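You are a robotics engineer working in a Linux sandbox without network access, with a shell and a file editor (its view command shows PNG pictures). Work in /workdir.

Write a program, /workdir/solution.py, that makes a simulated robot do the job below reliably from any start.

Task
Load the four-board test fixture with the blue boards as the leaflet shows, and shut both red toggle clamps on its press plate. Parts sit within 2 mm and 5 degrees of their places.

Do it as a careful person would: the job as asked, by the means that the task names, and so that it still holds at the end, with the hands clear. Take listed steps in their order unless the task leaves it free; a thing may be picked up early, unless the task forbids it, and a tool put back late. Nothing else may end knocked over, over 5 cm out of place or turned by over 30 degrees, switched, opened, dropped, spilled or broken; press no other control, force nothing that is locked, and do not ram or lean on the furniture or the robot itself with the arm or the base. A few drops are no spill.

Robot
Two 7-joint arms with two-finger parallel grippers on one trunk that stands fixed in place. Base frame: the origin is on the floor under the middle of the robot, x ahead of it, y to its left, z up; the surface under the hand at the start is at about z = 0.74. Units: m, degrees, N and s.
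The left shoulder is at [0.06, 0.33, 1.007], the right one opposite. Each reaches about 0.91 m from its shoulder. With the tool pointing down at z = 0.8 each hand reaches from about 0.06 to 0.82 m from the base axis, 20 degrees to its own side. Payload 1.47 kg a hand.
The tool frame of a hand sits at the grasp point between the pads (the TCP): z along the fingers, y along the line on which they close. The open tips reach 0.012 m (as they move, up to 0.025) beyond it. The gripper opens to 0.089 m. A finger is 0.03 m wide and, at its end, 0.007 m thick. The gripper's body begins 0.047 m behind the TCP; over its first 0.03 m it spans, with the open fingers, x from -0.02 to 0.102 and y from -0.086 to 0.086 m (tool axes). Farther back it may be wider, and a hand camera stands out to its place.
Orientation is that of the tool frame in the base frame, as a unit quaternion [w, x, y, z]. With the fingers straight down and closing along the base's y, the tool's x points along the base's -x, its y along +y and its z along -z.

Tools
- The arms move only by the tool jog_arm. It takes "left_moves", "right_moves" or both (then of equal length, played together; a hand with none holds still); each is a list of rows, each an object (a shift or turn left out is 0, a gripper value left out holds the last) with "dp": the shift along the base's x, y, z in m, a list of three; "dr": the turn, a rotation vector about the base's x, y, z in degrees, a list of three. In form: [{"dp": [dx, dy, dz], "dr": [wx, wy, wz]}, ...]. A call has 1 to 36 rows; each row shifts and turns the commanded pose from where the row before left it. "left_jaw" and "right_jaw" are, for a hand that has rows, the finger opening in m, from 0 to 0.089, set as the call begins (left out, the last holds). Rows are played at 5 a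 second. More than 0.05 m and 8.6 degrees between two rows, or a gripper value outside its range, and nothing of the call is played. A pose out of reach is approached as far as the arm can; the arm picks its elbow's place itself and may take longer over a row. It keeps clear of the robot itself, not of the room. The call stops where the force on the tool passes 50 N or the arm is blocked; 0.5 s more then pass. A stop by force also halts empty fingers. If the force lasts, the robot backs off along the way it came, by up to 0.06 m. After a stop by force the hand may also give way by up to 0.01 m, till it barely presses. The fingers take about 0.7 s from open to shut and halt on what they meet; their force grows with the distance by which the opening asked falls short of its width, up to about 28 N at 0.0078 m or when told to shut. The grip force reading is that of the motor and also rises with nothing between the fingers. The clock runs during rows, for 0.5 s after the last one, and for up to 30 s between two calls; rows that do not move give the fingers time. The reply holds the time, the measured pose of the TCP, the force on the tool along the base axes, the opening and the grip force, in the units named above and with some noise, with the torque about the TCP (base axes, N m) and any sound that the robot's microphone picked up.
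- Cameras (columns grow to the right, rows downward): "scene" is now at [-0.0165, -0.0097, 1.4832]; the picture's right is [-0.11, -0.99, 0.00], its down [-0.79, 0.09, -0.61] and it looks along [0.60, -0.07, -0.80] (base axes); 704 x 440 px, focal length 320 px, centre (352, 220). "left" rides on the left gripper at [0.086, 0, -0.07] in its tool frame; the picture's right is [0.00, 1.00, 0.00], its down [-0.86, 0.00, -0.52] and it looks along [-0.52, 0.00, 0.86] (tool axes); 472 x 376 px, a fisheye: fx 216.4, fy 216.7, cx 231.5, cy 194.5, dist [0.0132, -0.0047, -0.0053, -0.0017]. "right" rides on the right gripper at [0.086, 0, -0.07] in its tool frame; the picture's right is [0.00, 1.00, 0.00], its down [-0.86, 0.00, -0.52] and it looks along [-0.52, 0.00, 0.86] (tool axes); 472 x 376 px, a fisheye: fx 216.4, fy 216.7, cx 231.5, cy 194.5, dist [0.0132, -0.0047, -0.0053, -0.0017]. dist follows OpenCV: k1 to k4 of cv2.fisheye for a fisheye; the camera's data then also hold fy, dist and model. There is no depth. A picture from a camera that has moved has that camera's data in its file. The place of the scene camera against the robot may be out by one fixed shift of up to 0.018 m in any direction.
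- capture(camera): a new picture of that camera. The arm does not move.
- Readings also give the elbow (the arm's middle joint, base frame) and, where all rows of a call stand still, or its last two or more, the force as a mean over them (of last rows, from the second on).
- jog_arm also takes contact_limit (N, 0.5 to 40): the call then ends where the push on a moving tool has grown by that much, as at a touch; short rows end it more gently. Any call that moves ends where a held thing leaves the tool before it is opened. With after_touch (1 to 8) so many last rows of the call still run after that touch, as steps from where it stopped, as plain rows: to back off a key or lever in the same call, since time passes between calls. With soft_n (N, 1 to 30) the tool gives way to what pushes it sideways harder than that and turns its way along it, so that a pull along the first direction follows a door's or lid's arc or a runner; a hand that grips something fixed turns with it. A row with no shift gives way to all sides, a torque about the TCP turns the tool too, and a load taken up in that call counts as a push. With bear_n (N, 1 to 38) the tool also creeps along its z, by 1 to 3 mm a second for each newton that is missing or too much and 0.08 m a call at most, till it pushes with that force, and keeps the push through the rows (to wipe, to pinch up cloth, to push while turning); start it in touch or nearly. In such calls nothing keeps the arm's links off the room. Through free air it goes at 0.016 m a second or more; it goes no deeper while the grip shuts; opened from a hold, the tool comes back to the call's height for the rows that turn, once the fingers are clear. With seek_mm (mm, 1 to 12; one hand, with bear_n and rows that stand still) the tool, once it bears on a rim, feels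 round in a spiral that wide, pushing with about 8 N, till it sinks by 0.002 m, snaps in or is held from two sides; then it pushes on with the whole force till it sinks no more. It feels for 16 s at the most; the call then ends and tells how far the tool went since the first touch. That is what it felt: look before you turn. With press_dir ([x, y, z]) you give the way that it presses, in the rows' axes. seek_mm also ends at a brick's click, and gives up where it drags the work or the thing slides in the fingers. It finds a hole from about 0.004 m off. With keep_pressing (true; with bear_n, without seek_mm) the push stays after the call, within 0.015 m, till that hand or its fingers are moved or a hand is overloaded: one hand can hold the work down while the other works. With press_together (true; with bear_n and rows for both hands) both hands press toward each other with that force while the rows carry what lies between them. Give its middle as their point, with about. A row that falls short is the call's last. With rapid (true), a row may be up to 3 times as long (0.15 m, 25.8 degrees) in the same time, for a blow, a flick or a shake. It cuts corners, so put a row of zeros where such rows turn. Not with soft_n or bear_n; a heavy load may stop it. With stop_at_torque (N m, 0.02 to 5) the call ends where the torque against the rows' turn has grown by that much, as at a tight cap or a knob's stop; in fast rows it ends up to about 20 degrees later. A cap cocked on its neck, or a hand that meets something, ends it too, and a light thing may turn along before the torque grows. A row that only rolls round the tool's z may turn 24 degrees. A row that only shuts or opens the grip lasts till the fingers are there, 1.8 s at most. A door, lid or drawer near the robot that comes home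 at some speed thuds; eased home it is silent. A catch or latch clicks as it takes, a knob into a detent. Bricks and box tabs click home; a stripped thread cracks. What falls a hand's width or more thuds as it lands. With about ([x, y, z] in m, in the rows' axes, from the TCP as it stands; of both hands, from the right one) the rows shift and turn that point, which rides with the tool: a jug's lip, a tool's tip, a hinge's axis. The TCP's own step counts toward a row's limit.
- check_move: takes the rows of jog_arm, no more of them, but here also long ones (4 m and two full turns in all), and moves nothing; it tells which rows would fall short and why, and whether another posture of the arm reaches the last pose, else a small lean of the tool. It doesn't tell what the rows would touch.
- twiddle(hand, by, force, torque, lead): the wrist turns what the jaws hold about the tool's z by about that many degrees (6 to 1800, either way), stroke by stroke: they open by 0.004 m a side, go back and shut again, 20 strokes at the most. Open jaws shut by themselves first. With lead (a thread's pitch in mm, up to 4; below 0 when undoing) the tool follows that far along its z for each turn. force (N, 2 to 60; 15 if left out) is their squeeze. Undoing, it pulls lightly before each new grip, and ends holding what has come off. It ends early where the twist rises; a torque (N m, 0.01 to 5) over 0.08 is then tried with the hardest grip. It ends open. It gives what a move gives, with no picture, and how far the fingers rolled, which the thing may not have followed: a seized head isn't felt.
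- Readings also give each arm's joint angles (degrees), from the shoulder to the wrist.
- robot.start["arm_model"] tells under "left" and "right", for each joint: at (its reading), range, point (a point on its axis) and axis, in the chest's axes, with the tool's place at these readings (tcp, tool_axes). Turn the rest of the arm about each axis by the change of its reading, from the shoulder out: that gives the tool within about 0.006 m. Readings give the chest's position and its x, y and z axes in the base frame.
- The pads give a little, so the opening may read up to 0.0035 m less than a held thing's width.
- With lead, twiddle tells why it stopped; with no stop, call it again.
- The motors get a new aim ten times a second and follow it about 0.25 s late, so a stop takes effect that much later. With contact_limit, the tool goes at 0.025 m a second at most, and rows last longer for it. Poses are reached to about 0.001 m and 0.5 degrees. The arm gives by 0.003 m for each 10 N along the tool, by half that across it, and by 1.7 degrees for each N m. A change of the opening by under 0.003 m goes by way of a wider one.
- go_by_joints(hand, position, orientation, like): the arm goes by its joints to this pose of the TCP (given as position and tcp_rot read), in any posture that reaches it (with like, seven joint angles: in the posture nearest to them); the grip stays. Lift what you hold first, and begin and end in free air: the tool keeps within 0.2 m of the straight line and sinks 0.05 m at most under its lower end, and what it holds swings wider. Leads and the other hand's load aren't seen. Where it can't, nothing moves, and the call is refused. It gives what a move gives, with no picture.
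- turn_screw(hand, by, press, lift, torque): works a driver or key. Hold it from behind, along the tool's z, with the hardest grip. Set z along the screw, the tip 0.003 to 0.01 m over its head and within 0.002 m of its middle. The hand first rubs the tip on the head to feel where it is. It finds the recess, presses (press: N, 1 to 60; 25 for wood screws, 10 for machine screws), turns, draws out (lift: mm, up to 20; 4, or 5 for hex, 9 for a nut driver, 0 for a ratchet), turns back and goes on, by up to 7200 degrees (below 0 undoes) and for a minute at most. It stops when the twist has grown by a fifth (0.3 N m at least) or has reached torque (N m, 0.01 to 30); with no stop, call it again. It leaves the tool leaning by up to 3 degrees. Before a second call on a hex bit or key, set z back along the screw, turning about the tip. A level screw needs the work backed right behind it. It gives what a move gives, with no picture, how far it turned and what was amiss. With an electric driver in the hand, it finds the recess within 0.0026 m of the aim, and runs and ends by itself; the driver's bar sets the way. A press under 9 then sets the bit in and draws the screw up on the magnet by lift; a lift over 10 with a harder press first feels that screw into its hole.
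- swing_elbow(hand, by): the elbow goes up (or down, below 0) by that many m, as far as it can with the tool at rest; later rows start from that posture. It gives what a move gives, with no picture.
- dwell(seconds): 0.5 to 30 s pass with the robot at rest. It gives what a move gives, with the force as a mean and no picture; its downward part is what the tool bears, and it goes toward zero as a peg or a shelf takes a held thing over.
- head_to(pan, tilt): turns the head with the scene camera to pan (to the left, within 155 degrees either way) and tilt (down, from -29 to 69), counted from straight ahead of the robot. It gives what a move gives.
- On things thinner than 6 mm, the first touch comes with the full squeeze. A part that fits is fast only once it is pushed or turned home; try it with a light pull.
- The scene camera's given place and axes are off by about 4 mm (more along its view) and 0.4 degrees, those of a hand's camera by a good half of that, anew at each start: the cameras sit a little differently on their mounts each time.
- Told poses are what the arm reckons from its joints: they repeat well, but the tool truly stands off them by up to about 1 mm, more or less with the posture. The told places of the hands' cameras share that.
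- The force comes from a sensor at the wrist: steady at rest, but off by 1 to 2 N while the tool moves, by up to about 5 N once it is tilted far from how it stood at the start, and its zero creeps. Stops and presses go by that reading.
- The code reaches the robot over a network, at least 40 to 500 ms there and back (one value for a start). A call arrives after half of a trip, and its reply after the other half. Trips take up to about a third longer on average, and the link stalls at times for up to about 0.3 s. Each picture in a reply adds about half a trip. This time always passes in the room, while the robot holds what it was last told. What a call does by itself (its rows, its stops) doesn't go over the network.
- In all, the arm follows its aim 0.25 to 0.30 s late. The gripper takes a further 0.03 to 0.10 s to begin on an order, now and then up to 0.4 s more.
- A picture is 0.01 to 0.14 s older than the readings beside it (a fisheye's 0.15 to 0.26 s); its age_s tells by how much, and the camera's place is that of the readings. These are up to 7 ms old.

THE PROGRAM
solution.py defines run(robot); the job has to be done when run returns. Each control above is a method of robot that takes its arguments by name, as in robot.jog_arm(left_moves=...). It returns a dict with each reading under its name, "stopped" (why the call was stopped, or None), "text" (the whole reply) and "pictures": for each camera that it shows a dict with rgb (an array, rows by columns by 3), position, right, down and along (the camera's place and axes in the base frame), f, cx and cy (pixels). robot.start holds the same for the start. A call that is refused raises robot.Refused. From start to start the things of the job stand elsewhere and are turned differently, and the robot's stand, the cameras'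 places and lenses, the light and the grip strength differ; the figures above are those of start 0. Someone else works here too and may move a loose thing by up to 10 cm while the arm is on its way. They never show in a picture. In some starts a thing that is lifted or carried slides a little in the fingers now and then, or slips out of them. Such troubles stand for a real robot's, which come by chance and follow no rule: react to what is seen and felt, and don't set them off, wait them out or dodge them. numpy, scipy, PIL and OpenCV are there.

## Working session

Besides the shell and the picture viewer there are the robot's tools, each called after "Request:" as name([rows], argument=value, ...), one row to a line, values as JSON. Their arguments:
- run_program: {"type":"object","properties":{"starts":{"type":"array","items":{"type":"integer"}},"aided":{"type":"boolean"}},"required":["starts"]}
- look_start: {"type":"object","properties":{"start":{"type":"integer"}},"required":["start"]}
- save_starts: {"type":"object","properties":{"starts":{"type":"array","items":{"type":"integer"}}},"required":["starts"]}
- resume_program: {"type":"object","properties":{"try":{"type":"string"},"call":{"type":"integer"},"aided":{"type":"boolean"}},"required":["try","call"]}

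Start 0 reads:
time: 0.0
left_position: [0.3847, 0.0725, 1.1322]
left_tcp_rot: [0.001, 0.0, 1.0, -0.002]
left_contact_force: [0.0, 0.0, 0.0]
left_wrist_torque: [0.0, 0.0, 0.0]
left_grip_width: 0.0888
left_grip_force: 0.1
left_joint angles: [37.7, -11.3, 0.6, 101.8, 0.2, 89.3, -141.7]
left_elbow: [0.055, 0.333, 1.305]
right_position: [0.3474, -0.1805, 1.1265]
right_tcp_rot: [0.0, 0.0, 1.0, 0.0]
right_contact_force: [0.0, 0.0, 0.0]
right_wrist_torque: [0.0, 0.0, 0.0]
right_grip_width: 0.0888
right_grip_force: 0.1
right_joint angles: [63.7, -32.4, -24.5, 117.0, -12.9, 93.0, -138.1]
right_elbow: [0.0279, -0.4439, 1.2801]
chest position: [0.0, -0.0002, 1.0071]
chest axes: [[1.0, 0.0, 0.0], [0.0, 1.0, 0.0], [0.0, 0.0, 1.0]]
head pan, tilt: [-6.5, 52.8]
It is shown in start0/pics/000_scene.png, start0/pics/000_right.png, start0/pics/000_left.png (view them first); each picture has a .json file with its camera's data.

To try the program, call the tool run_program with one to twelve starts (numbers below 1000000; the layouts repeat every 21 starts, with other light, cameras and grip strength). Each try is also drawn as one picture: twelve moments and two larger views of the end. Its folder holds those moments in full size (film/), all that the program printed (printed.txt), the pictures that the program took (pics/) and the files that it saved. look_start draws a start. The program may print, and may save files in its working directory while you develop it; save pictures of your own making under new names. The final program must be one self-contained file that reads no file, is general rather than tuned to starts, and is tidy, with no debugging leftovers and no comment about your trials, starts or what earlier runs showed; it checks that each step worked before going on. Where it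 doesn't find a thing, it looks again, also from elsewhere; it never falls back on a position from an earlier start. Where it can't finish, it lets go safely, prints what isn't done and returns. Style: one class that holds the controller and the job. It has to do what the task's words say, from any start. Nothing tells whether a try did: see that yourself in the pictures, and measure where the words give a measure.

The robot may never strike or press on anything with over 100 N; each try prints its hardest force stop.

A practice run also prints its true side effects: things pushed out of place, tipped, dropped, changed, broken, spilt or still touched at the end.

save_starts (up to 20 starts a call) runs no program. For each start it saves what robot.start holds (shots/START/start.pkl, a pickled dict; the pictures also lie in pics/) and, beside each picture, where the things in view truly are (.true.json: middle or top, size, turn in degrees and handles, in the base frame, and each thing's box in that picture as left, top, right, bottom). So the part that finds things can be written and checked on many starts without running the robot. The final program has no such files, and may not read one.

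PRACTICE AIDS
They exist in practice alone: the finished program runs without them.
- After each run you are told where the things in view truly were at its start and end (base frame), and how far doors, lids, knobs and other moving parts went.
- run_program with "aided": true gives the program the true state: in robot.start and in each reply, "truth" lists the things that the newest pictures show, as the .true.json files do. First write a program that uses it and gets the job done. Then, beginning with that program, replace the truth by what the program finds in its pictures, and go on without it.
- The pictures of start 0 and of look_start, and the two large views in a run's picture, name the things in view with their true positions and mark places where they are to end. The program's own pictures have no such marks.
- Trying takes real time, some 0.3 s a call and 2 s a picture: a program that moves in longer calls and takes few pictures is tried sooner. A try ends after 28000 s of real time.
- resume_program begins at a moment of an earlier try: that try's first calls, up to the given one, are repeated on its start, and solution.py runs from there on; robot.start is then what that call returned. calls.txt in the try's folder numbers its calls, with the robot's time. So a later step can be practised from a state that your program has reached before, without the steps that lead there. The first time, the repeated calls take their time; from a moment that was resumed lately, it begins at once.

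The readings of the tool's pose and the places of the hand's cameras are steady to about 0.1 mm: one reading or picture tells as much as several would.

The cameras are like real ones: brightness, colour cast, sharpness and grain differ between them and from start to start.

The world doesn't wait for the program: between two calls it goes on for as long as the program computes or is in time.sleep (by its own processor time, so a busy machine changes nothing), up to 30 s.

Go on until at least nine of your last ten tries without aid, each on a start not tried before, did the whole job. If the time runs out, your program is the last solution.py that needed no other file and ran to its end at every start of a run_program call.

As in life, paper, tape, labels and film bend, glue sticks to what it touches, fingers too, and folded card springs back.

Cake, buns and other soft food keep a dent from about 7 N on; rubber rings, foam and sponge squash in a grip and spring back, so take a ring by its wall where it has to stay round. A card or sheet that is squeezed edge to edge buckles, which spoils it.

```bash
cd /workdir; ls -laR . | head -50; cat start0/pics/*.json; nproc; free -g; python3 -c "import cv2, scipy, numpy; print(cv2.__version__, scipy.__version__, numpy.__version__)"
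```

```text
.:
total 16
drwxr-xr-x  4 agent agent 4096 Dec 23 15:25 .
drwxr-xr-x 22 root  root  4096 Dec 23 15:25 ..
drwxr-xr-x  2 agent agent 4096 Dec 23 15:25 pics
drwxr-xr-x  3 agent agent 4096 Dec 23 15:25 start0

./pics:
total 8
drwxr-xr-x 2 agent agent 4096 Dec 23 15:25 .
drwxr-xr-x 4 agent agent 4096 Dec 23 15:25 ..

./start0:
total 12
drwxr-xr-x 3 agent agent 4096 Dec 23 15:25 .
drwxr-xr-x 4 agent agent 4096 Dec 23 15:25 ..
drwxr-xr-x 2 agent agent 4096 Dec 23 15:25 pics

./start0/pics:
total 964
drwxr-xr-x 2 agent agent   4096 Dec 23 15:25 .
drwxr-xr-x 3 agent agent   4096 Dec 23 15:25 ..
-rw-r--r-- 1 agent agent    270 Jan  1  1970 000_left.json
-rw-r--r-- 1 agent agent 294142 Jan  1  1970 000_left.png
-rw-r--r-- 1 agent agent    274 Jan  1  1970 000_right.json
-rw-r--r-- 1 agent agent 231943 Jan  1  1970 000_right.png
-rw-r--r-- 1 agent agent    199 Jan  1  1970 000_scene.json
-rw-r--r-- 1 agent agent 437899 Jan  1  1970 000_scene.png
{"position": [0.2988, 0.0725, 1.2026], "right": [-0.0005, 1.0, -0.0031], "down": [0.856, 0.002, 0.517], "along": [0.517, -0.0024, -0.856], "f": 216.4, "cx": 231.5, "cy": 194.5, "fy": 216.7, "dist": [0.0132, -0.0047, -0.0053, -0.0017], "model": "fisheye", "age_s": 0.191}{"position": [0.2611, -0.1805, 1.1971], "right": [-0.0008, 1.0, 0.0002], "down": [0.8564, 0.0006, 0.5162], "along": [0.5162, 0.0006, -0.8564], "f": 216.4, "cx": 231.5, "cy": 194.5, "fy": 216.7, "dist": [0.0132, -0.0047, -0.0053, -0.0017], "model": "fisheye", "age_s": 0.185}{"position": [-0.0165, -0.0097, 1.4832], "right": [-0.1125, -0.9937, 0.0], "down": [-0.791, 0.0895, -0.6053], "along": [0.6014, -0.0681, -0.796], "f": 319.6, "cx": 352.0, "cy": 220.0, "age_s": 0.022}2
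               total        used        free      shared  buff/cache   available
Mem:               3           0           3           0           0           3
Swap:              0           0           0
4.12.0 1.16.1 2.3.5
```

View /workdir/start0/pics/000_scene.png

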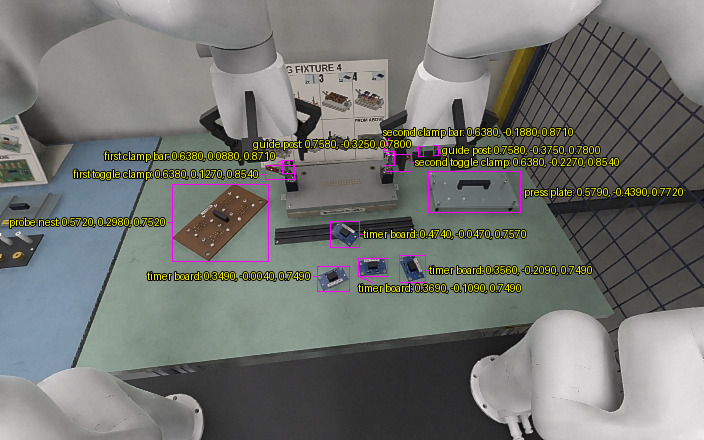

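View /workdir/start0/pics/000_right.png

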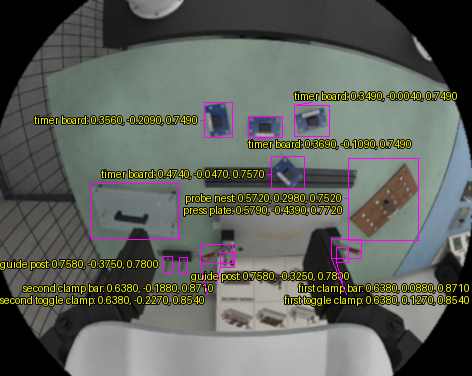

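View /workdir/start0/pics/000_left.png

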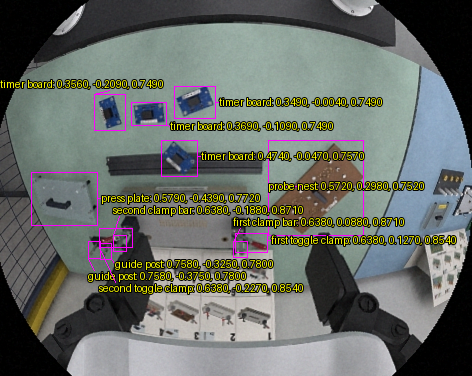

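Request:
save_starts(starts=[0,1,2,3,4,5,6,7,8,9,10,11,12,13,14,15,16,17,18,19])

```text
shots/0: start.pkl, pics/000_scene.true.json, pics/000_right.true.json, pics/000_left.true.json
shots/1: start.pkl, pics/000_scene.true.json, pics/000_right.true.json, pics/000_left.true.json
shots/2: start.pkl, pics/000_scene.true.json, pics/000_right.true.json, pics/000_left.true.json
shots/3: start.pkl, pics/000_scene.true.json, pics/000_right.true.json, pics/000_left.true.json
shots/4: start.pkl, pics/000_scene.true.json, pics/000_right.true.json, pics/000_left.true.json
shots/5: start.pkl, pics/000_scene.true.json, pics/000_right.true.json, pics/000_left.true.json
shots/6: start.pkl, pics/000_scene.true.json, pics/000_right.true.json, pics/000_left.true.json
shots/7: start.pkl, pics/000_scene.true.json, pics/000_right.true.json, pics/000_left.true.json
shots/8: start.pkl, pics/000_scene.true.json, pics/000_right.true.json, pics/000_left.true.json
shots/9: start.pkl, pics/000_scene.true.json, pics/000_right.true.json, pics/000_left.true.json
shots/10: start.pkl, pics/000_scene.true.json, pics/000_right.true.json, pics/000_left.true.json
shots/11: start.pkl, pics/000_scene.true.json, pics/000_right.true.json, pics/000_left.true.json
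shots/12: start.pkl, pics/000_scene.true.json, pics/000_right.true.json, pics/000_left.true.json
shots/13: start.pkl, pics/000_scene.true.json, pics/000_right.true.json, pics/000_left.true.json
shots/14: start.pkl, pics/000_scene.true.json, pics/000_right.true.json, pics/000_left.true.json
shots/15: start.pkl, pics/000_scene.true.json, pics/000_right.true.json, pics/000_left.true.json
shots/16: start.pkl, pics/000_scene.true.json, pics/000_right.true.json, pics/000_left.true.json
shots/17: start.pkl, pics/000_scene.true.json, pics/000_right.true.json, pics/000_left.true.json
shots/18: start.pkl, pics/000_scene.true.json, pics/000_right.true.json, pics/000_left.true.json
shots/19: start.pkl, pics/000_scene.true.json, pics/000_right.true.json, pics/000_left.true.json
```

```bash
cd /workdir; ls -R shots/0; python3 -c "
import json,pickle
for c in ['scene']:
    d=json.load(open(f'shots/0/pics/000_{c}.true.json'))
    print(json.dumps(d,indent=0)[:6000].replace('\n',' '))
s=pickle.load(open('shots/0/start.pkl','rb'))
for k,v in s.items():
    if k=='pictures':
        for c,p in v.items(): print(c,{a:(b if a!='rgb' else b.shape) for a,b in p.items()})
    else: print(k,v)
"
```

```text
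shots/0:
pics
start.pkl

shots/0/pics:
000_left.json
000_left.png
000_left.true.json
000_right.json
000_right.png
000_right.true.json
000_scene.json
000_scene.png
000_scene.true.json
{ "time_s": 0.0, "things": [ { "name": "guide post", "centre": [ 0.758, -0.325, 0.78 ], "size": [ 0.01, 0.01, 0.073 ], "yaw": 90.0, "tilt": 0, "foot_top_z": [ 0.744, 0.817 ], "box": [ 418, 146, 423, 156 ] }, { "name": "guide post", "centre": [ 0.758, -0.375, 0.78 ], "size": [ 0.01, 0.01, 0.073 ], "yaw": 90.0, "tilt": 0, "foot_top_z": [ 0.744, 0.817 ], "box": [ 433, 145, 438, 155 ] }, { "name": "probe nest", "centre": [ 0.572, 0.298, 0.752 ], "size": [ 0.24, 0.14, 0.025 ], "yaw": 142.0, "tilt": 0, "foot_top_z": [ 0.74, 0.765 ], "box": [ 172, 184, 268, 261 ] }, { "name": "timer board", "centre": [ 0.369, -0.109, 0.749 ], "size": [ 0.07, 0.044, 0.018 ], "yaw": -90.0, "tilt": 0, "foot_top_z": [ 0.74, 0.758 ], "box": [ 358, 258, 387, 276 ] }, { "name": "timer board", "centre": [ 0.356, -0.209, 0.749 ], "size": [ 0.07, 0.044, 0.018 ], "yaw": -170.0, "tilt": 0, "foot_top_z": [ 0.74, 0.758 ], "box": [ 399, 255, 425, 282 ] }, { "name": "timer board", "centre": [ 0.349, -0.004, 0.749 ], "size": [ 0.07, 0.044, 0.018 ], "yaw": 110.0, "tilt": 0, "foot_top_z": [ 0.74, 0.758 ], "box": [ 317, 266, 349, 291 ] }, { "name": "timer board", "centre": [ 0.474, -0.047, 0.757 ], "size": [ 0.07, 0.044, 0.018 ], "yaw": -132.0, "tilt": 11, "foot_top_z": [ 0.74, 0.773 ], "box": [ 330, 221, 359, 247 ] }, { "name": "press plate", "centre": [ 0.579, -0.439, 0.772 ], "size": [ 0.24, 0.14, 0.065 ], "yaw": -96.0, "tilt": 0, "foot_top_z": [ 0.74, 0.805 ], "box": [ 428, 171, 520, 212 ] }, { "name": "first clamp bar", "centre": [ 0.638, 0.088, 0.871 ], "moves": "turns", "axis": [ -1.0, 0.0, 0.0 ], "pivot": [ 0.638, 0.095, 0.84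 ], "now": 88.0, "shut_open": [ 0.0, 88.0 ], "box": [ 282, 160, 293, 173 ] }, { "name": "first toggle clamp", "centre": [ 0.638, 0.127, 0.854 ], "handles": [ [ 0.638, 0.138, 0.86 ] ], "moves": "turns", "axis": [ -1.0, 0.0, 0.0 ], "pivot": [ 0.638, 0.085, 0.827 ], "now": 58.0, "shut_open": [ 0.0, 58.0 ], "box": [ 265, 165, 294, 179 ] }, { "name": "second clamp bar", "centre": [ 0.638, -0.188, 0.871 ], "moves": "turns", "axis": [ 1.0, 0.0, 0.0 ], "pivot": [ 0.638, -0.194, 0.84 ], "now": 88.0, "shut_open": [ 0.0, 88.0 ], "box": [ 383, 151, 394, 165 ] }, { "name": "second toggle clamp", "centre": [ 0.638, -0.227, 0.854 ], "handles": [ [ 0.638, -0.238, 0.86 ] ], "moves": "turns", "axis": [ 1.0, 0.0, 0.0 ], "pivot": [ 0.638, -0.185, 0.827 ], "now": 58.0, "shut_open": [ 0.0, 58.0 ], "box": [ 385, 154, 411, 171 ] } ] }
stopped None
text time: 0.0
left_position: [0.3847, 0.0725, 1.1322]
left_tcp_rot: [0.001, 0.0, 1.0, -0.002]
left_contact_force: [0.0, 0.0, 0.0]
left_wrist_torque: [0.0, 0.0, 0.0]
left_grip_width: 0.0888
left_grip_force: 0.1
left_joint angles: [37.7, -11.3, 0.6, 101.8, 0.2, 89.3, -141.7]
left_elbow: [0.055, 0.333, 1.305]
right_position: [0.3474, -0.1805, 1.1265]
right_tcp_rot: [0.0, 0.0, 1.0, 0.0]
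right_contact_force: [0.0, 0.0, 0.0]
right_wrist_torque: [0.0, 0.0, 0.0]
right_grip_width: 0.0888
right_grip_force: 0.1
right_joint angles: [63.7, -32.4, -24.5, 117.0, -12.9, 93.0, -138.1]
right_elbow: [0.0279, -0.4439, 1.2801]
chest position: [0.0, -0.0002, 1.0071]
chest axes: [[1.0, 0.0, 0.0], [0.0, 1.0, 0.0], [0.0, 0.0, 1.0]]
head pan, tilt: [-6.5, 52.8]
time 0.0
left_position [0.3847, 0.0725, 1.1322]
left_tcp_rot [0.001, 0.0, 1.0, -0.002]
left_contact_force [0.0, 0.0, 0.0]
left_wrist_torque [0.0, 0.0, 0.0]
left_grip_width 0.0888
left_grip_force 0.1
left_joint angles [37.7, -11.3, 0.6, 101.8, 0.2, 89.3, -141.7]
left_elbow [0.055, 0.333, 1.305]
right_position [0.3474, -0.1805, 1.1265]
right_tcp_rot [0.0, 0.0, 1.0, 0.0]
right_contact_force [0.0, 0.0, 0.0]
right_wrist_torque [0.0, 0.0, 0.0]
right_grip_width 0.0888
right_grip_force 0.1
right_joint angles [63.7, -32.4, -24.5, 117.0, -12.9, 93.0, -138.1]
right_elbow [0.0279, -0.4439, 1.2801]
chest position [0.0, -0.0002, 1.0071]
chest axes [[1.0, 0.0, 0.0], [0.0, 1.0, 0.0], [0.0, 0.0, 1.0]]
head pan, tilt [-6.5, 52.8]
scene {'position': array([-0.0165, -0.0097,  1.4832]), 'right': array([-0.1125, -0.9937,  0.    ]), 'down': array([-0.791 ,  0.0895, -0.6053]), 'along': array([ 0.6014, -0.0681, -0.796 ]), 'f': 319.6, 'cx': 352.0, 'cy': 220.0, 'age_s': 0.022, 'rgb': (440, 704, 3)}
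right {'position': array([ 0.2611, -0.1805,  1.1971]), 'right': array([-8.e-04,  1.e+00,  2.e-04]), 'down': array([8.564e-01, 6.000e-04, 5.162e-01]), 'along': array([ 5.162e-01,  6.000e-04, -8.564e-01]), 'f': 216.4, 'cx': 231.5, 'cy': 194.5, 'fy': 216.7, 'dist': array([ 0.0132, -0.0047, -0.0053, -0.0017]), 'model': 'fisheye', 'age_s': 0.185, 'rgb': (376, 472, 3)}
left {'position': array([0.2988, 0.0725, 1.2026]), 'right': array([-5.0e-04,  1.0e+00, -3.1e-03]), 'down': array([0.856, 0.002, 0.517]), 'along': array([ 0.517 , -0.0024, -0.856 ]), 'f': 216.4, 'cx': 231.5, 'cy': 194.5, 'fy': 216.7, 'dist': array([ 0.0132, -0.0047, -0.0053, -0.0017]), 'model': 'fisheye', 'age_s': 0.191, 'rgb': (376, 472, 3)}
arm_model {'left': {'at': [37.7, -11.25, 0.57, 101.79, 0.2, 89.29, -141.74], 'range': [[-175.0, 175.0], [-116.0, 118.0], [-175.0, 175.0], [-3.0, 181.0], [-175.0, 175.0], [-95.0, 178.0], [-175.0, 175.0]], 'point': [[0.06, 0.33, 0.0], [0.06, 0.33, 0.0], [0.0148, 0.365, 0.2874], [0.0552, 0.3331, 0.2976], [0.3246, 0.1204, 0.3719], [0.3246, 0.1204, 0.3719], [0.3844, 0.073, 0.2751]], 'axis': [[0.0, 0.0, -1.0], [0.6116, 0.7912, 0.0], [0.1544, -0.1193, -0.9808], [0.6193, 0.7852, 0.0019], [-0.7852, 0.6192, 0.0094], [0.6193, 0.7852, -0.0016], [-0.0014, 0.0031, 1.0]], 'slides': [False, False, False, False, False, False, False], 'tcp': [0.3846, 0.0726, 0.1253], 'tool_axes': [[-1.0, 0.0, -0.0014], [0.0, 1.0, -0.0031], [0.0014, -0.0031, -1.0]]}, 'right': {'at': [63.69, -32.41, -24.52, 116.95, -12.88, 92.98, -138.07], 'range': [[-175.0, 175.0], [-116.0, 118.0], [-175.0, 175.0], [-3.0, 181.0], [-175.0, 175.0], [-95.0, 178.0], [-175.0, 175.0]], 'point': [[0.06, -0.33, 0.0], [0.06, -0.33, 0.0], [-0.0096, -0.4708, 0.2474], [0.0278, -0.4443, 0.273], [0.2908, -0.2311, 0.3662], [0.2908, -0.2311,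 0.3662], [0.3473, -0.1803, 0.2693]], 'axis': [[0.0, 0.0, 1.0], [-0.8964, 0.4433, 0.0], [-0.2376, -0.4805, 0.8442], [-0.6603, 0.7173, 0.2224], [0.7428, 0.6675, 0.0521], [-0.6684, 0.7438, -0.0002], [0.0002, -0.0001, -1.0]], 'slides': [False, False, False, False, False, False, False], 'tcp': [0.3474, -0.1803, 0.1195], 'tool_axes': [[-1.0, -0.0003, -0.0002], [-0.0003, 1.0, -0.0001], [0.0002, -0.0001, -1.0]]}}
```

Request:
save_starts(starts=[20])

```text
shots/20: start.pkl, pics/000_scene.true.json, pics/000_right.true.json, pics/000_left.true.json
```

```bash
cd /workdir; python3 -c "
import json,pickle,glob
import numpy as np
from PIL import Image
for s in range(21):
    th={}
    for c in ['scene','left','right']:
        d=json.load(open(f'shots/{s}/pics/000_{c}.true.json'))
        for t in d['things']:
            th[(t['name'],tuple(t['centre']))]=t
    st=pickle.load(open(f'shots/{s}/start.pkl','rb'))
    print('---',s,st['left_position'],st['right_position'],st['head pan, tilt'],st['chest position'])
    for k in sorted(th):
        t=th[k]
        if 'bar' in k[0]: continue
        print('  ',t['name'],t['centre'],t.get('size',''),t.get('yaw',''),t.get('tilt',''),t.get('foot_top_z',''),t.get('pivot',''),t.get('axis',''),t.get('now',''))
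for k in range(0,21,6):
    ims=[Image.open(f'shots/{s}/pics/000_scene.png') for s in range(k,min(21,k+6))]
    W=Image.new('RGB',(1408,1320))
    for i,im in enumerate(ims): W.paste(im,((i%2)*704,(i//2)*440))
    W.save(f'pics/sheet{k}.png')
"
```

```text
--- 0 [0.3847, 0.0725, 1.1322] [0.3474, -0.1805, 1.1265] [-6.5, 52.8] [0.0, -0.0002, 1.0071]
   first toggle clamp [0.638, 0.127, 0.854]     [0.638, 0.085, 0.827] [-1.0, 0.0, 0.0] 58.0
   guide post [0.758, -0.375, 0.78] [0.01, 0.01, 0.073] 90.0 0 [0.744, 0.817]   
   guide post [0.758, -0.325, 0.78] [0.01, 0.01, 0.073] 90.0 0 [0.744, 0.817]   
   press plate [0.579, -0.439, 0.772] [0.24, 0.14, 0.065] -96.0 0 [0.74, 0.805]   
   probe nest [0.572, 0.298, 0.752] [0.24, 0.14, 0.025] 142.0 0 [0.74, 0.765]   
   second toggle clamp [0.638, -0.227, 0.854]     [0.638, -0.185, 0.827] [1.0, 0.0, 0.0] 58.0
   timer board [0.349, -0.004, 0.749] [0.07, 0.044, 0.018] 110.0 0 [0.74, 0.758]   
   timer board [0.356, -0.209, 0.749] [0.07, 0.044, 0.018] -170.0 0 [0.74, 0.758]   
   timer board [0.369, -0.109, 0.749] [0.07, 0.044, 0.018] -90.0 0 [0.74, 0.758]   
   timer board [0.474, -0.047, 0.757] [0.07, 0.044, 0.018] -132.0 11 [0.74, 0.773]   
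--- 1 [0.4247, 0.1843, 1.0334] [0.3663, -0.1387, 1.084] [-3.9, 52.5] [0.0001, -0.0, 1.0071]
   first toggle clamp [0.638, 0.178, 0.854]     [0.638, 0.135, 0.827] [-1.0, 0.0, 0.0] 58.0
   guide post [0.758, -0.325, 0.78] [0.01, 0.01, 0.073] 90.0 0 [0.744, 0.817]   
   guide post [0.758, -0.275, 0.78] [0.01, 0.01, 0.073] 90.0 0 [0.744, 0.817]   
   press plate [0.502, -0.337, 0.772] [0.24, 0.14, 0.065] -152.0 0 [0.74, 0.805]   
   probe nest [0.525, 0.39, 0.752] [0.24, 0.14, 0.025] 158.0 0 [0.74, 0.765]   
   second toggle clamp [0.638, -0.177, 0.854]     [0.638, -0.135, 0.827] [1.0, 0.0, 0.0] 58.0
   timer board [0.358, -0.006, 0.749] [0.07, 0.044, 0.018] 8.0 0 [0.74, 0.758]   
   timer board [0.496, -0.04, 0.758] [0.07, 0.044, 0.018] -130.0 0 [0.749, 0.767]   
   timer board [0.564, 0.221, 0.749] [0.07, 0.044, 0.018] -91.0 0 [0.74, 0.758]   
   timer board [0.649, 0.233, 0.749] [0.07, 0.044, 0.018] -17.0 0 [0.74, 0.758]   
--- 2 [0.3562, 0.1614, 1.1273] [0.269, -0.5362, 1.033] [-7.0, 51.2] [-0.0001, -0.0002, 1.007]
   first toggle clamp [0.688, 0.128, 0.854]     [0.688, 0.085, 0.827] [-1.0, 0.0, 0.0] 58.0
   guide post [0.808, -0.375, 0.78] [0.01, 0.01, 0.073] 90.0 0 [0.744, 0.817]   
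   guide post [0.808, -0.325, 0.78] [0.01, 0.01, 0.073] 90.0 0 [0.744, 0.817]   
   press plate [0.537, -0.403, 0.772] [0.24, 0.14, 0.065] 58.0 0 [0.74, 0.805]   
   probe nest [0.59, 0.299, 0.752] [0.24, 0.14, 0.025] -6.0 0 [0.74, 0.765]   
   timer board [0.428, -0.067, 0.749] [0.07, 0.044, 0.018] -7.0 0 [0.74, 0.758]   
   timer board [0.432, 0.156, 0.749] [0.07, 0.044, 0.018] 12.0 0 [0.74, 0.758]   
   timer board [0.496, 0.055, 0.754] [0.07, 0.044, 0.018] 59.0 13 [0.74, 0.767]   
   timer board [0.734, -0.294, 0.749] [0.07, 0.044, 0.018] 21.0 0 [0.74, 0.758]   
--- 3 [0.3737, 0.1165, 1.0762] [0.4013, -0.2305, 1.0527] [-5.4, 53.1] [-0.0, -0.0, 1.0071]
   first toggle clamp [0.638, 0.128, 0.854]     [0.638, 0.085, 0.827] [-1.0, 0.0, 0.0] 58.0
   guide post [0.758, -0.375, 0.78] [0.01, 0.01, 0.073] 90.0 0 [0.744, 0.817]   
   guide post [0.758, -0.325, 0.78] [0.01, 0.01, 0.073] 90.0 0 [0.744, 0.817]   
   press plate [0.58, -0.431, 0.772] [0.24, 0.14, 0.065] -75.0 0 [0.74, 0.805]   
   probe nest [0.558, 0.302, 0.752] [0.24, 0.14, 0.025] 18.0 0 [0.74, 0.765]   
   second toggle clamp [0.638, -0.227, 0.854]     [0.638, -0.185, 0.827] [1.0, 0.0, 0.0] 58.0
   timer board [0.381, 0.043, 0.749] [0.07, 0.044, 0.018] 40.0 0 [0.74, 0.758]   
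   timer board [0.4, -0.263, 0.749] [0.07, 0.044, 0.018] -28.0 0 [0.74, 0.758]   
   timer board [0.404, -0.103, 0.749] [0.07, 0.044, 0.018] -155.0 0 [0.74, 0.758]   
   timer board [0.493, 0.047, 0.758] [0.07, 0.044, 0.018] -89.0 0 [0.749, 0.767]   
--- 4 [0.372, 0.1226, 1.0963] [0.3894, -0.2498, 1.1027] [-8.7, 52.9] [0.0002, 0.0001, 1.007]
   first toggle clamp [0.638, 0.128, 0.854]     [0.638, 0.085, 0.827] [-1.0, 0.0, 0.0] 58.0
   guide post [0.758, -0.375, 0.78] [0.01, 0.01, 0.073] 90.0 0 [0.744, 0.817]   
   guide post [0.758, -0.325, 0.78] [0.01, 0.01, 0.073] 90.0 0 [0.744, 0.817]   
   press plate [0.597, -0.453, 0.772] [0.24, 0.14, 0.065] 170.0 0 [0.74, 0.805]   
   probe nest [0.588, 0.299, 0.752] [0.24, 0.14, 0.025] 147.0 0 [0.74, 0.765]   
   second toggle clamp [0.638, -0.227, 0.854]     [0.638, -0.185, 0.827] [1.0, 0.0, 0.0] 58.0
   timer board [0.318, -0.091, 0.749] [0.07, 0.044, 0.018] -91.0 0 [0.74, 0.758]   
   timer board [0.482, -0.079, 0.758] [0.07, 0.044, 0.018] -15.0 0 [0.749, 0.767]   
   timer board [0.489, 0.007, 0.758] [0.07, 0.044, 0.018] -92.0 0 [0.749, 0.767]   
   timer board [0.668, -0.293, 0.749] [0.07, 0.044, 0.018] 10.0 0 [0.74, 0.758]   
--- 5 [0.4207, 0.1926, 1.0594] [0.4243, -0.1831, 1.0367] [0.3, 51.1] [0.0, 0.0001, 1.007]
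   first toggle clamp [0.688, 0.128, 0.854]     [0.688, 0.085, 0.827] [-1.0, 0.0, 0.0] 58.0
   guide post [0.808, -0.375, 0.78] [0.01, 0.01, 0.073] 90.0 0 [0.744, 0.817]   
   guide post [0.808, -0.325, 0.78] [0.01, 0.01, 0.073] 90.0 0 [0.744, 0.817]   
   press plate [0.608, -0.401, 0.772] [0.24, 0.14, 0.065] 159.0 0 [0.74, 0.805]   
   probe nest [0.638, 0.334, 0.752] [0.24, 0.14, 0.025] 131.0 0 [0.74, 0.765]   
   second toggle clamp [0.688, -0.227, 0.854]     [0.688, -0.185, 0.827] [1.0, 0.0, 0.0] 58.0
   timer board [0.428, 0.061, 0.749] [0.07, 0.044, 0.018] -18.0 0 [0.74, 0.758]   
   timer board [0.454, -0.224, 0.749] [0.07, 0.044, 0.018] 144.0 0 [0.74, 0.758]   
   timer board [0.458, -0.075, 0.749] [0.07, 0.044, 0.018] 83.0 0 [0.74, 0.758]   
   timer board [0.55, -0.09, 0.758] [0.07, 0.044, 0.018] -179.0 0 [0.749, 0.767]   
--- 6 [0.3852, 0.0692, 1.1158] [0.4311, -0.2789, 1.0739] [-2.0, 51.0] [0.0001, -0.0002, 1.007]
   first toggle clamp [0.688, 0.128, 0.854]     [0.688, 0.085, 0.827] [-1.0, 0.0, 0.0] 58.0
   guide post [0.808, -0.375, 0.78] [0.01, 0.01, 0.073] 90.0 0 [0.744, 0.817]   
   guide post [0.808, -0.325, 0.78] [0.01, 0.01, 0.073] 90.0 0 [0.744, 0.817]   
   press plate [0.535, -0.384, 0.772] [0.24, 0.14, 0.065] 7.0 0 [0.74, 0.805]   
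   probe nest [0.661, 0.3, 0.752] [0.24, 0.14, 0.025] -42.0 0 [0.74, 0.765]   
   second toggle clamp [0.688, -0.227, 0.854]     [0.688, -0.185, 0.827] [1.0, 0.0, 0.0] 58.0
   timer board [0.44, -0.066, 0.749] [0.07, 0.044, 0.018] -161.0 0 [0.74, 0.758]   
   timer board [0.456, 0.066, 0.749] [0.07, 0.044, 0.018] -20.0 0 [0.74, 0.758]   
   timer board [0.506, -0.236, 0.754] [0.07, 0.044, 0.018] -173.0 9 [0.74, 0.768]   
   timer board [0.561, -0.108, 0.757] [0.07, 0.044, 0.018] -111.0 15 [0.74, 0.775]   
--- 7 [0.4209, 0.1915, 1.0286] [0.4287, -0.1735, 1.0262] [-4.2, 54.0] [-0.0001, -0.0, 1.0069]
   first toggle clamp [0.638, 0.128, 0.854]     [0.638, 0.085, 0.827] [-1.0, 0.0, 0.0] 58.0
   guide post [0.758, -0.375, 0.78] [0.01, 0.01, 0.073] 90.0 0 [0.744, 0.817]   
   guide post [0.758, -0.325, 0.78] [0.01, 0.01, 0.073] 90.0 0 [0.744, 0.817]   
   press plate [0.548, -0.435, 0.772] [0.24, 0.14, 0.065] -157.0 0 [0.74, 0.805]   
   probe nest [0.669, 0.321, 0.752] [0.24, 0.14, 0.025] -173.0 0 [0.74, 0.765]   
   second toggle clamp [0.638, -0.227, 0.854]     [0.638, -0.185, 0.827] [1.0, 0.0, 0.0] 58.0
   timer board [0.346, -0.063, 0.749] [0.07, 0.044, 0.018] -176.0 0 [0.74, 0.758]   
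   timer board [0.382, 0.027, 0.749] [0.07, 0.044, 0.018] 108.0 0 [0.74, 0.758]   
   timer board [0.404, -0.16, 0.749] [0.07, 0.044, 0.018] -86.0 0 [0.74, 0.758]   
   timer board [0.491, -0.078, 0.758] [0.07, 0.044, 0.018] 32.0 0 [0.749, 0.767]   
--- 8 [0.3686, 0.132, 1.1039] [0.4126, -0.2096, 1.0544] [-4.8, 48.6] [-0.0001, 0.0001, 1.0071]
   first toggle clamp [0.688, 0.128, 0.854]     [0.688, 0.085, 0.827] [-1.0, 0.0, 0.0] 58.0
   guide post [0.808, -0.375, 0.78] [0.01, 0.01, 0.073] 90.0 0 [0.744, 0.817]   
   guide post [0.808, -0.325, 0.78] [0.01, 0.01, 0.073] 90.0 0 [0.744, 0.817]   
   press plate [0.616, -0.442, 0.772] [0.24, 0.14, 0.065] 72.0 0 [0.74, 0.805]   
   probe nest [0.685, 0.342, 0.752] [0.24, 0.14, 0.025] -132.0 0 [0.74, 0.765]   
   second toggle clamp [0.688, -0.227, 0.854]     [0.688, -0.185, 0.827] [1.0, 0.0, 0.0] 58.0
   timer board [0.47, -0.047, 0.749] [0.07, 0.044, 0.018] 0.0 0 [0.74, 0.758]   
   timer board [0.486, -0.216, 0.75] [0.07, 0.044, 0.018] 114.0 4 [0.74, 0.761]   
   timer board [0.549, 0.062, 0.758] [0.07, 0.044, 0.018] 21.0 0 [0.749, 0.767]   
   timer board [0.57, -0.175, 0.756] [0.07, 0.044, 0.018] -109.0 12 [0.74, 0.771]   
--- 9 [0.4514, 0.1026, 1.0499] [0.3779, -0.2671, 1.0983] [-3.0, 49.9] [0.0001, 0.0002, 1.0071]
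   first toggle clamp [0.688, 0.078, 0.854]     [0.688, 0.035, 0.827] [-1.0, 0.0, 0.0] 58.0
   guide post [0.808, -0.425, 0.78] [0.01, 0.01, 0.073] 90.0 0 [0.744, 0.817]   
   guide post [0.808, -0.375, 0.78] [0.01, 0.01, 0.073] 90.0 0 [0.744, 0.817]   
   press plate [0.668, -0.442, 0.772] [0.24, 0.14, 0.065] 91.0 0 [0.74, 0.805]   
   probe nest [0.556, 0.28, 0.752] [0.24, 0.14, 0.025] 132.0 0 [0.74, 0.765]   
   second toggle clamp [0.688, -0.277, 0.854]     [0.688, -0.235, 0.827] [1.0, 0.0, 0.0] 58.0
   timer board [0.428, -0.117, 0.749] [0.07, 0.044, 0.018] 106.0 0 [0.74, 0.758]   
   timer board [0.475, 0.02, 0.749] [0.07, 0.044, 0.018] 62.0 0 [0.74, 0.758]   
   timer board [0.485, -0.333, 0.749] [0.07, 0.044, 0.018] 159.0 0 [0.74, 0.758]   
   timer board [0.561, -0.241, 0.757] [0.07, 0.044, 0.018] -127.0 13 [0.74, 0.775]   
--- 10 [0.43, 0.3927, 1.0423] [0.4615, -0.0361, 1.1127] [0.9, 52.7] [-0.0, -0.0001, 1.0069]
   first toggle clamp [0.638, 0.277, 0.854]     [0.638, 0.235, 0.827] [-1.0, 0.0, 0.0] 58.0
   guide post [0.758, -0.225, 0.78] [0.01, 0.01, 0.073] 90.0 0 [0.744, 0.817]   
   guide post [0.758, -0.175, 0.78] [0.01, 0.01, 0.073] 90.0 0 [0.744, 0.817]   
   press plate [0.542, -0.226, 0.772] [0.24, 0.14, 0.065] -29.0 0 [0.74, 0.805]   
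   probe nest [0.679, 0.496, 0.752] [0.24, 0.14, 0.025] -52.0 0 [0.74, 0.765]   
   second toggle clamp [0.638, -0.077, 0.854]     [0.638, -0.035, 0.827] [1.0, 0.0, 0.0] 58.0
   timer board [0.377, 0.183, 0.749] [0.07, 0.044, 0.018] 159.0 0 [0.74, 0.758]   
   timer board [0.476, 0.163, 0.757] [0.07, 0.044, 0.018] 114.0 14 [0.74, 0.773]   
   timer board [0.476, 0.353, 0.749] [0.07, 0.044, 0.018] -14.0 0 [0.74, 0.758]   
   timer board [0.517, 0.047, 0.755] [0.07, 0.044, 0.018] -90.0 19 [0.74, 0.771]   
--- 11 [0.4031, 0.2259, 1.0985] [0.3011, -0.4974, 1.047] [5.8, 54.8] [0.0, -0.0001, 1.007]
   first toggle clamp [0.638, 0.228, 0.854]     [0.638, 0.185, 0.827] [-1.0, 0.0, 0.0] 58.0
   guide post [0.758, -0.275, 0.78] [0.01, 0.01, 0.073] 90.0 0 [0.744, 0.817]   
   guide post [0.758, -0.225, 0.78] [0.01, 0.01, 0.073] 90.0 0 [0.744, 0.817]   
   press plate [0.42, -0.278, 0.772] [0.24, 0.14, 0.065] 66.0 0 [0.74, 0.805]   
   probe nest [0.493, 0.437, 0.752] [0.24, 0.14, 0.025] -87.0 0 [0.74, 0.765]   
   timer board [0.376, 0.02, 0.749] [0.07, 0.044, 0.018] 102.0 0 [0.74, 0.758]   
   timer board [0.406, -0.084, 0.749] [0.07, 0.044, 0.018] 166.0 0 [0.74, 0.758]   
   timer board [0.493, 0.226, 0.758] [0.07, 0.044, 0.018] 128.0 0 [0.749, 0.767]   
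   timer board [0.674, -0.175, 0.749] [0.07, 0.044, 0.018] 9.0 0 [0.74, 0.758]   
--- 12 [0.4186, 0.1979, 1.0365] [0.3687, -0.1321, 1.1074] [-3.3, 53.7] [-0.0004, 0.0001, 1.0071]
   first toggle clamp [0.638, 0.178, 0.854]     [0.638, 0.135, 0.827] [-1.0, 0.0, 0.0] 58.0
   guide post [0.758, -0.325, 0.78] [0.01, 0.01, 0.073] 90.0 0 [0.744, 0.817]   
   guide post [0.758, -0.275, 0.78] [0.01, 0.01, 0.073] 90.0 0 [0.744, 0.817]   
   press plate [0.562, -0.342, 0.772] [0.24, 0.14, 0.065] -167.0 0 [0.74, 0.805]   
   probe nest [0.491, 0.325, 0.752] [0.24, 0.14, 0.025] 149.0 0 [0.74, 0.765]   
   second toggle clamp [0.638, -0.177, 0.854]     [0.638, -0.135, 0.827] [1.0, 0.0, 0.0] 58.0
   timer board [0.364, -0.061, 0.749] [0.07, 0.044, 0.018] -76.0 0 [0.74, 0.758]   
   timer board [0.412, 0.133, 0.749] [0.07, 0.044, 0.018] 120.0 0 [0.74, 0.758]   
   timer board [0.436, -0.072, 0.749] [0.07, 0.044, 0.018] 91.0 0 [0.74, 0.758]   
   timer board [0.497, 0.036, 0.758] [0.07, 0.044, 0.018] -105.0 0 [0.749, 0.767]   
--- 13 [0.3651, 0.1414, 1.0908] [0.3838, -0.2569, 1.1121] [-7.3, 52.3] [-0.0001, 0.0001, 1.0069]
   first toggle clamp [0.638, 0.128, 0.854]     [0.638, 0.085, 0.827] [-1.0, 0.0, 0.0] 58.0
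   guide post [0.758, -0.375, 0.78] [0.01, 0.01, 0.073] 90.0 0 [0.744, 0.817]   
   guide post [0.758, -0.325, 0.78] [0.01, 0.01, 0.073] 90.0 0 [0.744, 0.817]   
   press plate [0.542, -0.428, 0.772] [0.24, 0.14, 0.065] 62.0 0 [0.74, 0.805]   
   probe nest [0.649, 0.328, 0.752] [0.24, 0.14, 0.025] -10.0 0 [0.74, 0.765]   
   second toggle clamp [0.638, -0.227, 0.854]     [0.638, -0.185, 0.827] [1.0, 0.0, 0.0] 58.0
   timer board [0.369, -0.008, 0.749] [0.07, 0.044, 0.018] 162.0 0 [0.74, 0.758]   
   timer board [0.396, -0.151, 0.749] [0.07, 0.044, 0.018] -89.0 0 [0.74, 0.758]   
   timer board [0.462, -0.23, 0.755] [0.07, 0.044, 0.018] -10.0 9 [0.74, 0.77]   
   timer board [0.493, -0.137, 0.758] [0.07, 0.044, 0.018] 11.0 0 [0.749, 0.767]   
--- 14 [0.4302, 0.1713, 1.0639] [0.436, -0.1557, 1.0445] [-0.9, 51.4] [0.0002, 0.0, 1.007]
   first toggle clamp [0.688, 0.228, 0.854]     [0.688, 0.185, 0.827] [-1.0, 0.0, 0.0] 58.0
   guide post [0.808, -0.275, 0.78] [0.01, 0.01, 0.073] 90.0 0 [0.744, 0.817]   
   guide post [0.808, -0.225, 0.78] [0.01, 0.01, 0.073] 90.0 0 [0.744, 0.817]   
   press plate [0.559, -0.271, 0.772] [0.24, 0.14, 0.065] -29.0 0 [0.74, 0.805]   
   probe nest [0.667, 0.375, 0.752] [0.24, 0.14, 0.025] 93.0 0 [0.74, 0.765]   
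   second toggle clamp [0.688, -0.127, 0.854]     [0.688, -0.085, 0.827] [1.0, 0.0, 0.0] 58.0
   timer board [0.41, -0.005, 0.749] [0.07, 0.044, 0.018] 149.0 0 [0.74, 0.758]   
   timer board [0.526, -0.088, 0.757] [0.07, 0.044, 0.018] 77.0 16 [0.74, 0.773]   
   timer board [0.543, 0.2, 0.758] [0.07, 0.044, 0.018] -90.0 0 [0.749, 0.767]   
   timer board [0.549, 0.052, 0.758] [0.07, 0.044, 0.018] 47.0 0 [0.749, 0.767]   
--- 15 [0.4181, 0.1983, 1.0869] [0.3654, -0.1411, 1.1185] [5.8, 52.9] [-0.0001, 0.0, 1.007]
   first toggle clamp [0.688, 0.177, 0.854]     [0.688, 0.135, 0.827] [-1.0, 0.0, 0.0] 58.0
   guide post [0.808, -0.325, 0.78] [0.01, 0.01, 0.073] 90.0 0 [0.744, 0.817]   
   guide post [0.808, -0.275, 0.78] [0.01, 0.01, 0.073] 90.0 0 [0.744, 0.817]   
   press plate [0.477, -0.309, 0.772] [0.24, 0.14, 0.065] 161.0 0 [0.74, 0.805]   
   probe nest [0.549, 0.376, 0.752] [0.24, 0.14, 0.025] 114.0 0 [0.74, 0.765]   
   second toggle clamp [0.688, -0.177, 0.854]     [0.688, -0.135, 0.827] [1.0, 0.0, 0.0] 58.0
   timer board [0.421, -0.107, 0.749] [0.07, 0.044, 0.018] -119.0 0 [0.74, 0.758]   
   timer board [0.498, 0.117, 0.754] [0.07, 0.044, 0.018] -122.0 7 [0.74, 0.767]   
   timer board [0.549, -0.136, 0.758] [0.07, 0.044, 0.018] 14.0 0 [0.749, 0.767]   
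   timer board [0.719, 0.242, 0.749] [0.07, 0.044, 0.018] -61.0 0 [0.74, 0.758]   
--- 16 [0.3996, 0.2334, 1.0838] [0.3847, -0.0732, 1.0927] [0.9, 53.4] [-0.0, -0.0001, 1.007]
   first toggle clamp [0.638, 0.277, 0.854]     [0.638, 0.235, 0.827] [-1.0, 0.0, 0.0] 58.0
   guide post [0.758, -0.225, 0.78] [0.01, 0.01, 0.073] 90.0 0 [0.744, 0.817]   
   guide post [0.758, -0.175, 0.78] [0.01, 0.01, 0.073] 90.0 0 [0.744, 0.817]   
   press plate [0.577, -0.276, 0.772] [0.24, 0.14, 0.065] 160.0 0 [0.74, 0.805]   
   probe nest [0.666, 0.47, 0.752] [0.24, 0.14, 0.025] -98.0 0 [0.74, 0.765]   
   second toggle clamp [0.638, -0.077, 0.854]     [0.638, -0.035, 0.827] [1.0, 0.0, 0.0] 58.0
   timer board [0.354, 0.025, 0.749] [0.07, 0.044, 0.018] -2.0 0 [0.74, 0.758]   
   timer board [0.418, 0.354, 0.749] [0.07, 0.044, 0.018] -34.0 0 [0.74, 0.758]   
   timer board [0.449, 0.032, 0.754] [0.07, 0.044, 0.018] -68.0 8 [0.74, 0.767]   
   timer board [0.476, 0.167, 0.757] [0.07, 0.044, 0.018] -158.0 12 [0.74, 0.774]   
--- 17 [0.4378, 0.1505, 1.0616] [0.3958, -0.24, 1.0434] [-8.0, 50.4] [0.0001, -0.0, 1.007]
   first toggle clamp [0.688, 0.078, 0.854]     [0.688, 0.035, 0.827] [-1.0, 0.0, 0.0] 58.0
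   guide post [0.808, -0.425, 0.78] [0.01, 0.01, 0.073] 90.0 0 [0.744, 0.817]   
   guide post [0.808, -0.375, 0.78] [0.01, 0.01, 0.073] 90.0 0 [0.744, 0.817]   
   press plate [0.596, -0.363, 0.772] [0.24, 0.14, 0.065] 162.0 0 [0.74, 0.805]   
   probe nest [0.687, 0.184, 0.752] [0.24, 0.14, 0.025] 4.0 0 [0.74, 0.765]   
   second toggle clamp [0.688, -0.277, 0.854]     [0.688, -0.235, 0.827] [1.0, 0.0, 0.0] 58.0
   timer board [0.418, -0.139, 0.749] [0.07, 0.044, 0.018] -66.0 0 [0.74, 0.758]   
   timer board [0.458, 0.05, 0.749] [0.07, 0.044, 0.018] 164.0 0 [0.74, 0.758]   
   timer board [0.547, -0.038, 0.758] [0.07, 0.044, 0.018] 52.0 0 [0.749, 0.767]   
   timer board [0.554, -0.183, 0.758] [0.07, 0.044, 0.018] -122.0 0 [0.749, 0.767]   
--- 18 [0.42, 0.1934, 1.0603] [0.4011, -0.2312, 1.0466] [3.1, 54.9] [0.0001, -0.0, 1.0068]
   first toggle clamp [0.638, 0.178, 0.854]     [0.638, 0.135, 0.827] [-1.0, 0.0, 0.0] 58.0
   guide post [0.758, -0.325, 0.78] [0.01, 0.01, 0.073] 90.0 0 [0.744, 0.817]   
   guide post [0.758, -0.275, 0.78] [0.01, 0.01, 0.073] 90.0 0 [0.744, 0.817]   
   press plate [0.433, -0.321, 0.772] [0.24, 0.14, 0.065] 13.0 0 [0.74, 0.805]   
   probe nest [0.532, 0.337, 0.752] [0.24, 0.14, 0.025] -32.0 0 [0.74, 0.765]   
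   second toggle clamp [0.638, -0.177, 0.854]     [0.638, -0.135, 0.827] [1.0, 0.0, 0.0] 58.0
   timer board [0.38, -0.123, 0.749] [0.07, 0.044, 0.018] 60.0 0 [0.74, 0.758]   
   timer board [0.394, 0.104, 0.749] [0.07, 0.044, 0.018] -53.0 0 [0.74, 0.758]   
   timer board [0.494, -0.124, 0.758] [0.07, 0.044, 0.018] -125.0 0 [0.749, 0.767]   
   timer board [0.526, 0.091, 0.754] [0.07, 0.044, 0.018] -94.0 13 [0.74, 0.768]   
--- 19 [0.3239, 0.2206, 1.1321] [0.3729, -0.1197, 1.0853] [4.8, 53.0] [0.0001, -0.0, 1.0071]
   first toggle clamp [0.638, 0.278, 0.854]     [0.638, 0.235, 0.827] [-1.0, 0.0, 0.0] 58.0
   guide post [0.758, -0.225, 0.78] [0.01, 0.01, 0.073] 90.0 0 [0.744, 0.817]   
   guide post [0.758, -0.175, 0.78] [0.01, 0.01, 0.073] 90.0 0 [0.744, 0.817]   
   press plate [0.546, -0.282, 0.772] [0.24, 0.14, 0.065] 140.0 0 [0.74, 0.805]   
   probe nest [0.608, 0.447, 0.752] [0.24, 0.14, 0.025] 92.0 0 [0.74, 0.765]   
   second toggle clamp [0.638, -0.077, 0.854]     [0.638, -0.035, 0.827] [1.0, 0.0, 0.0] 58.0
   timer board [0.356, 0.166, 0.749] [0.07, 0.044, 0.018] 63.0 0 [0.74, 0.758]   
   timer board [0.401, -0.066, 0.749] [0.07, 0.044, 0.018] -107.0 0 [0.74, 0.758]   
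   timer board [0.476, 0.192, 0.757] [0.07, 0.044, 0.018] 84.0 19 [0.74, 0.773]   
   timer board [0.511, 0.013, 0.757] [0.07, 0.044, 0.018] -80.0 18 [0.74, 0.774]   
--- 20 [0.4208, 0.1917, 1.0398] [0.4494, -0.1094, 1.0426] [2.2, 50.7] [0.0, 0.0001, 1.0071]
   first toggle clamp [0.688, 0.227, 0.854]     [0.688, 0.185, 0.827] [-1.0, 0.0, 0.0] 58.0
   guide post [0.808, -0.275, 0.78] [0.01, 0.01, 0.073] 90.0 0 [0.744, 0.817]   
   guide post [0.808, -0.225, 0.78] [0.01, 0.01, 0.073] 90.0 0 [0.744, 0.817]   
   press plate [0.588, -0.31, 0.772] [0.24, 0.14, 0.065] 73.0 0 [0.74, 0.805]   
   probe nest [0.58, 0.448, 0.752] [0.24, 0.14, 0.025] -76.0 0 [0.74, 0.765]   
   second toggle clamp [0.688, -0.127, 0.854]     [0.688, -0.085, 0.827] [1.0, 0.0, 0.0] 58.0
   timer board [0.446, 0.117, 0.749] [0.07, 0.044, 0.018] 31.0 0 [0.74, 0.758]   
   timer board [0.474, 0.23, 0.749] [0.07, 0.044, 0.018] 121.0 0 [0.74, 0.758]   
   timer board [0.512, -0.05, 0.755] [0.07, 0.044, 0.018] 56.0 9 [0.74, 0.77]   
   timer board [0.571, 0.169, 0.755] [0.07, 0.044, 0.018] 75.0 13 [0.74, 0.77]   
```

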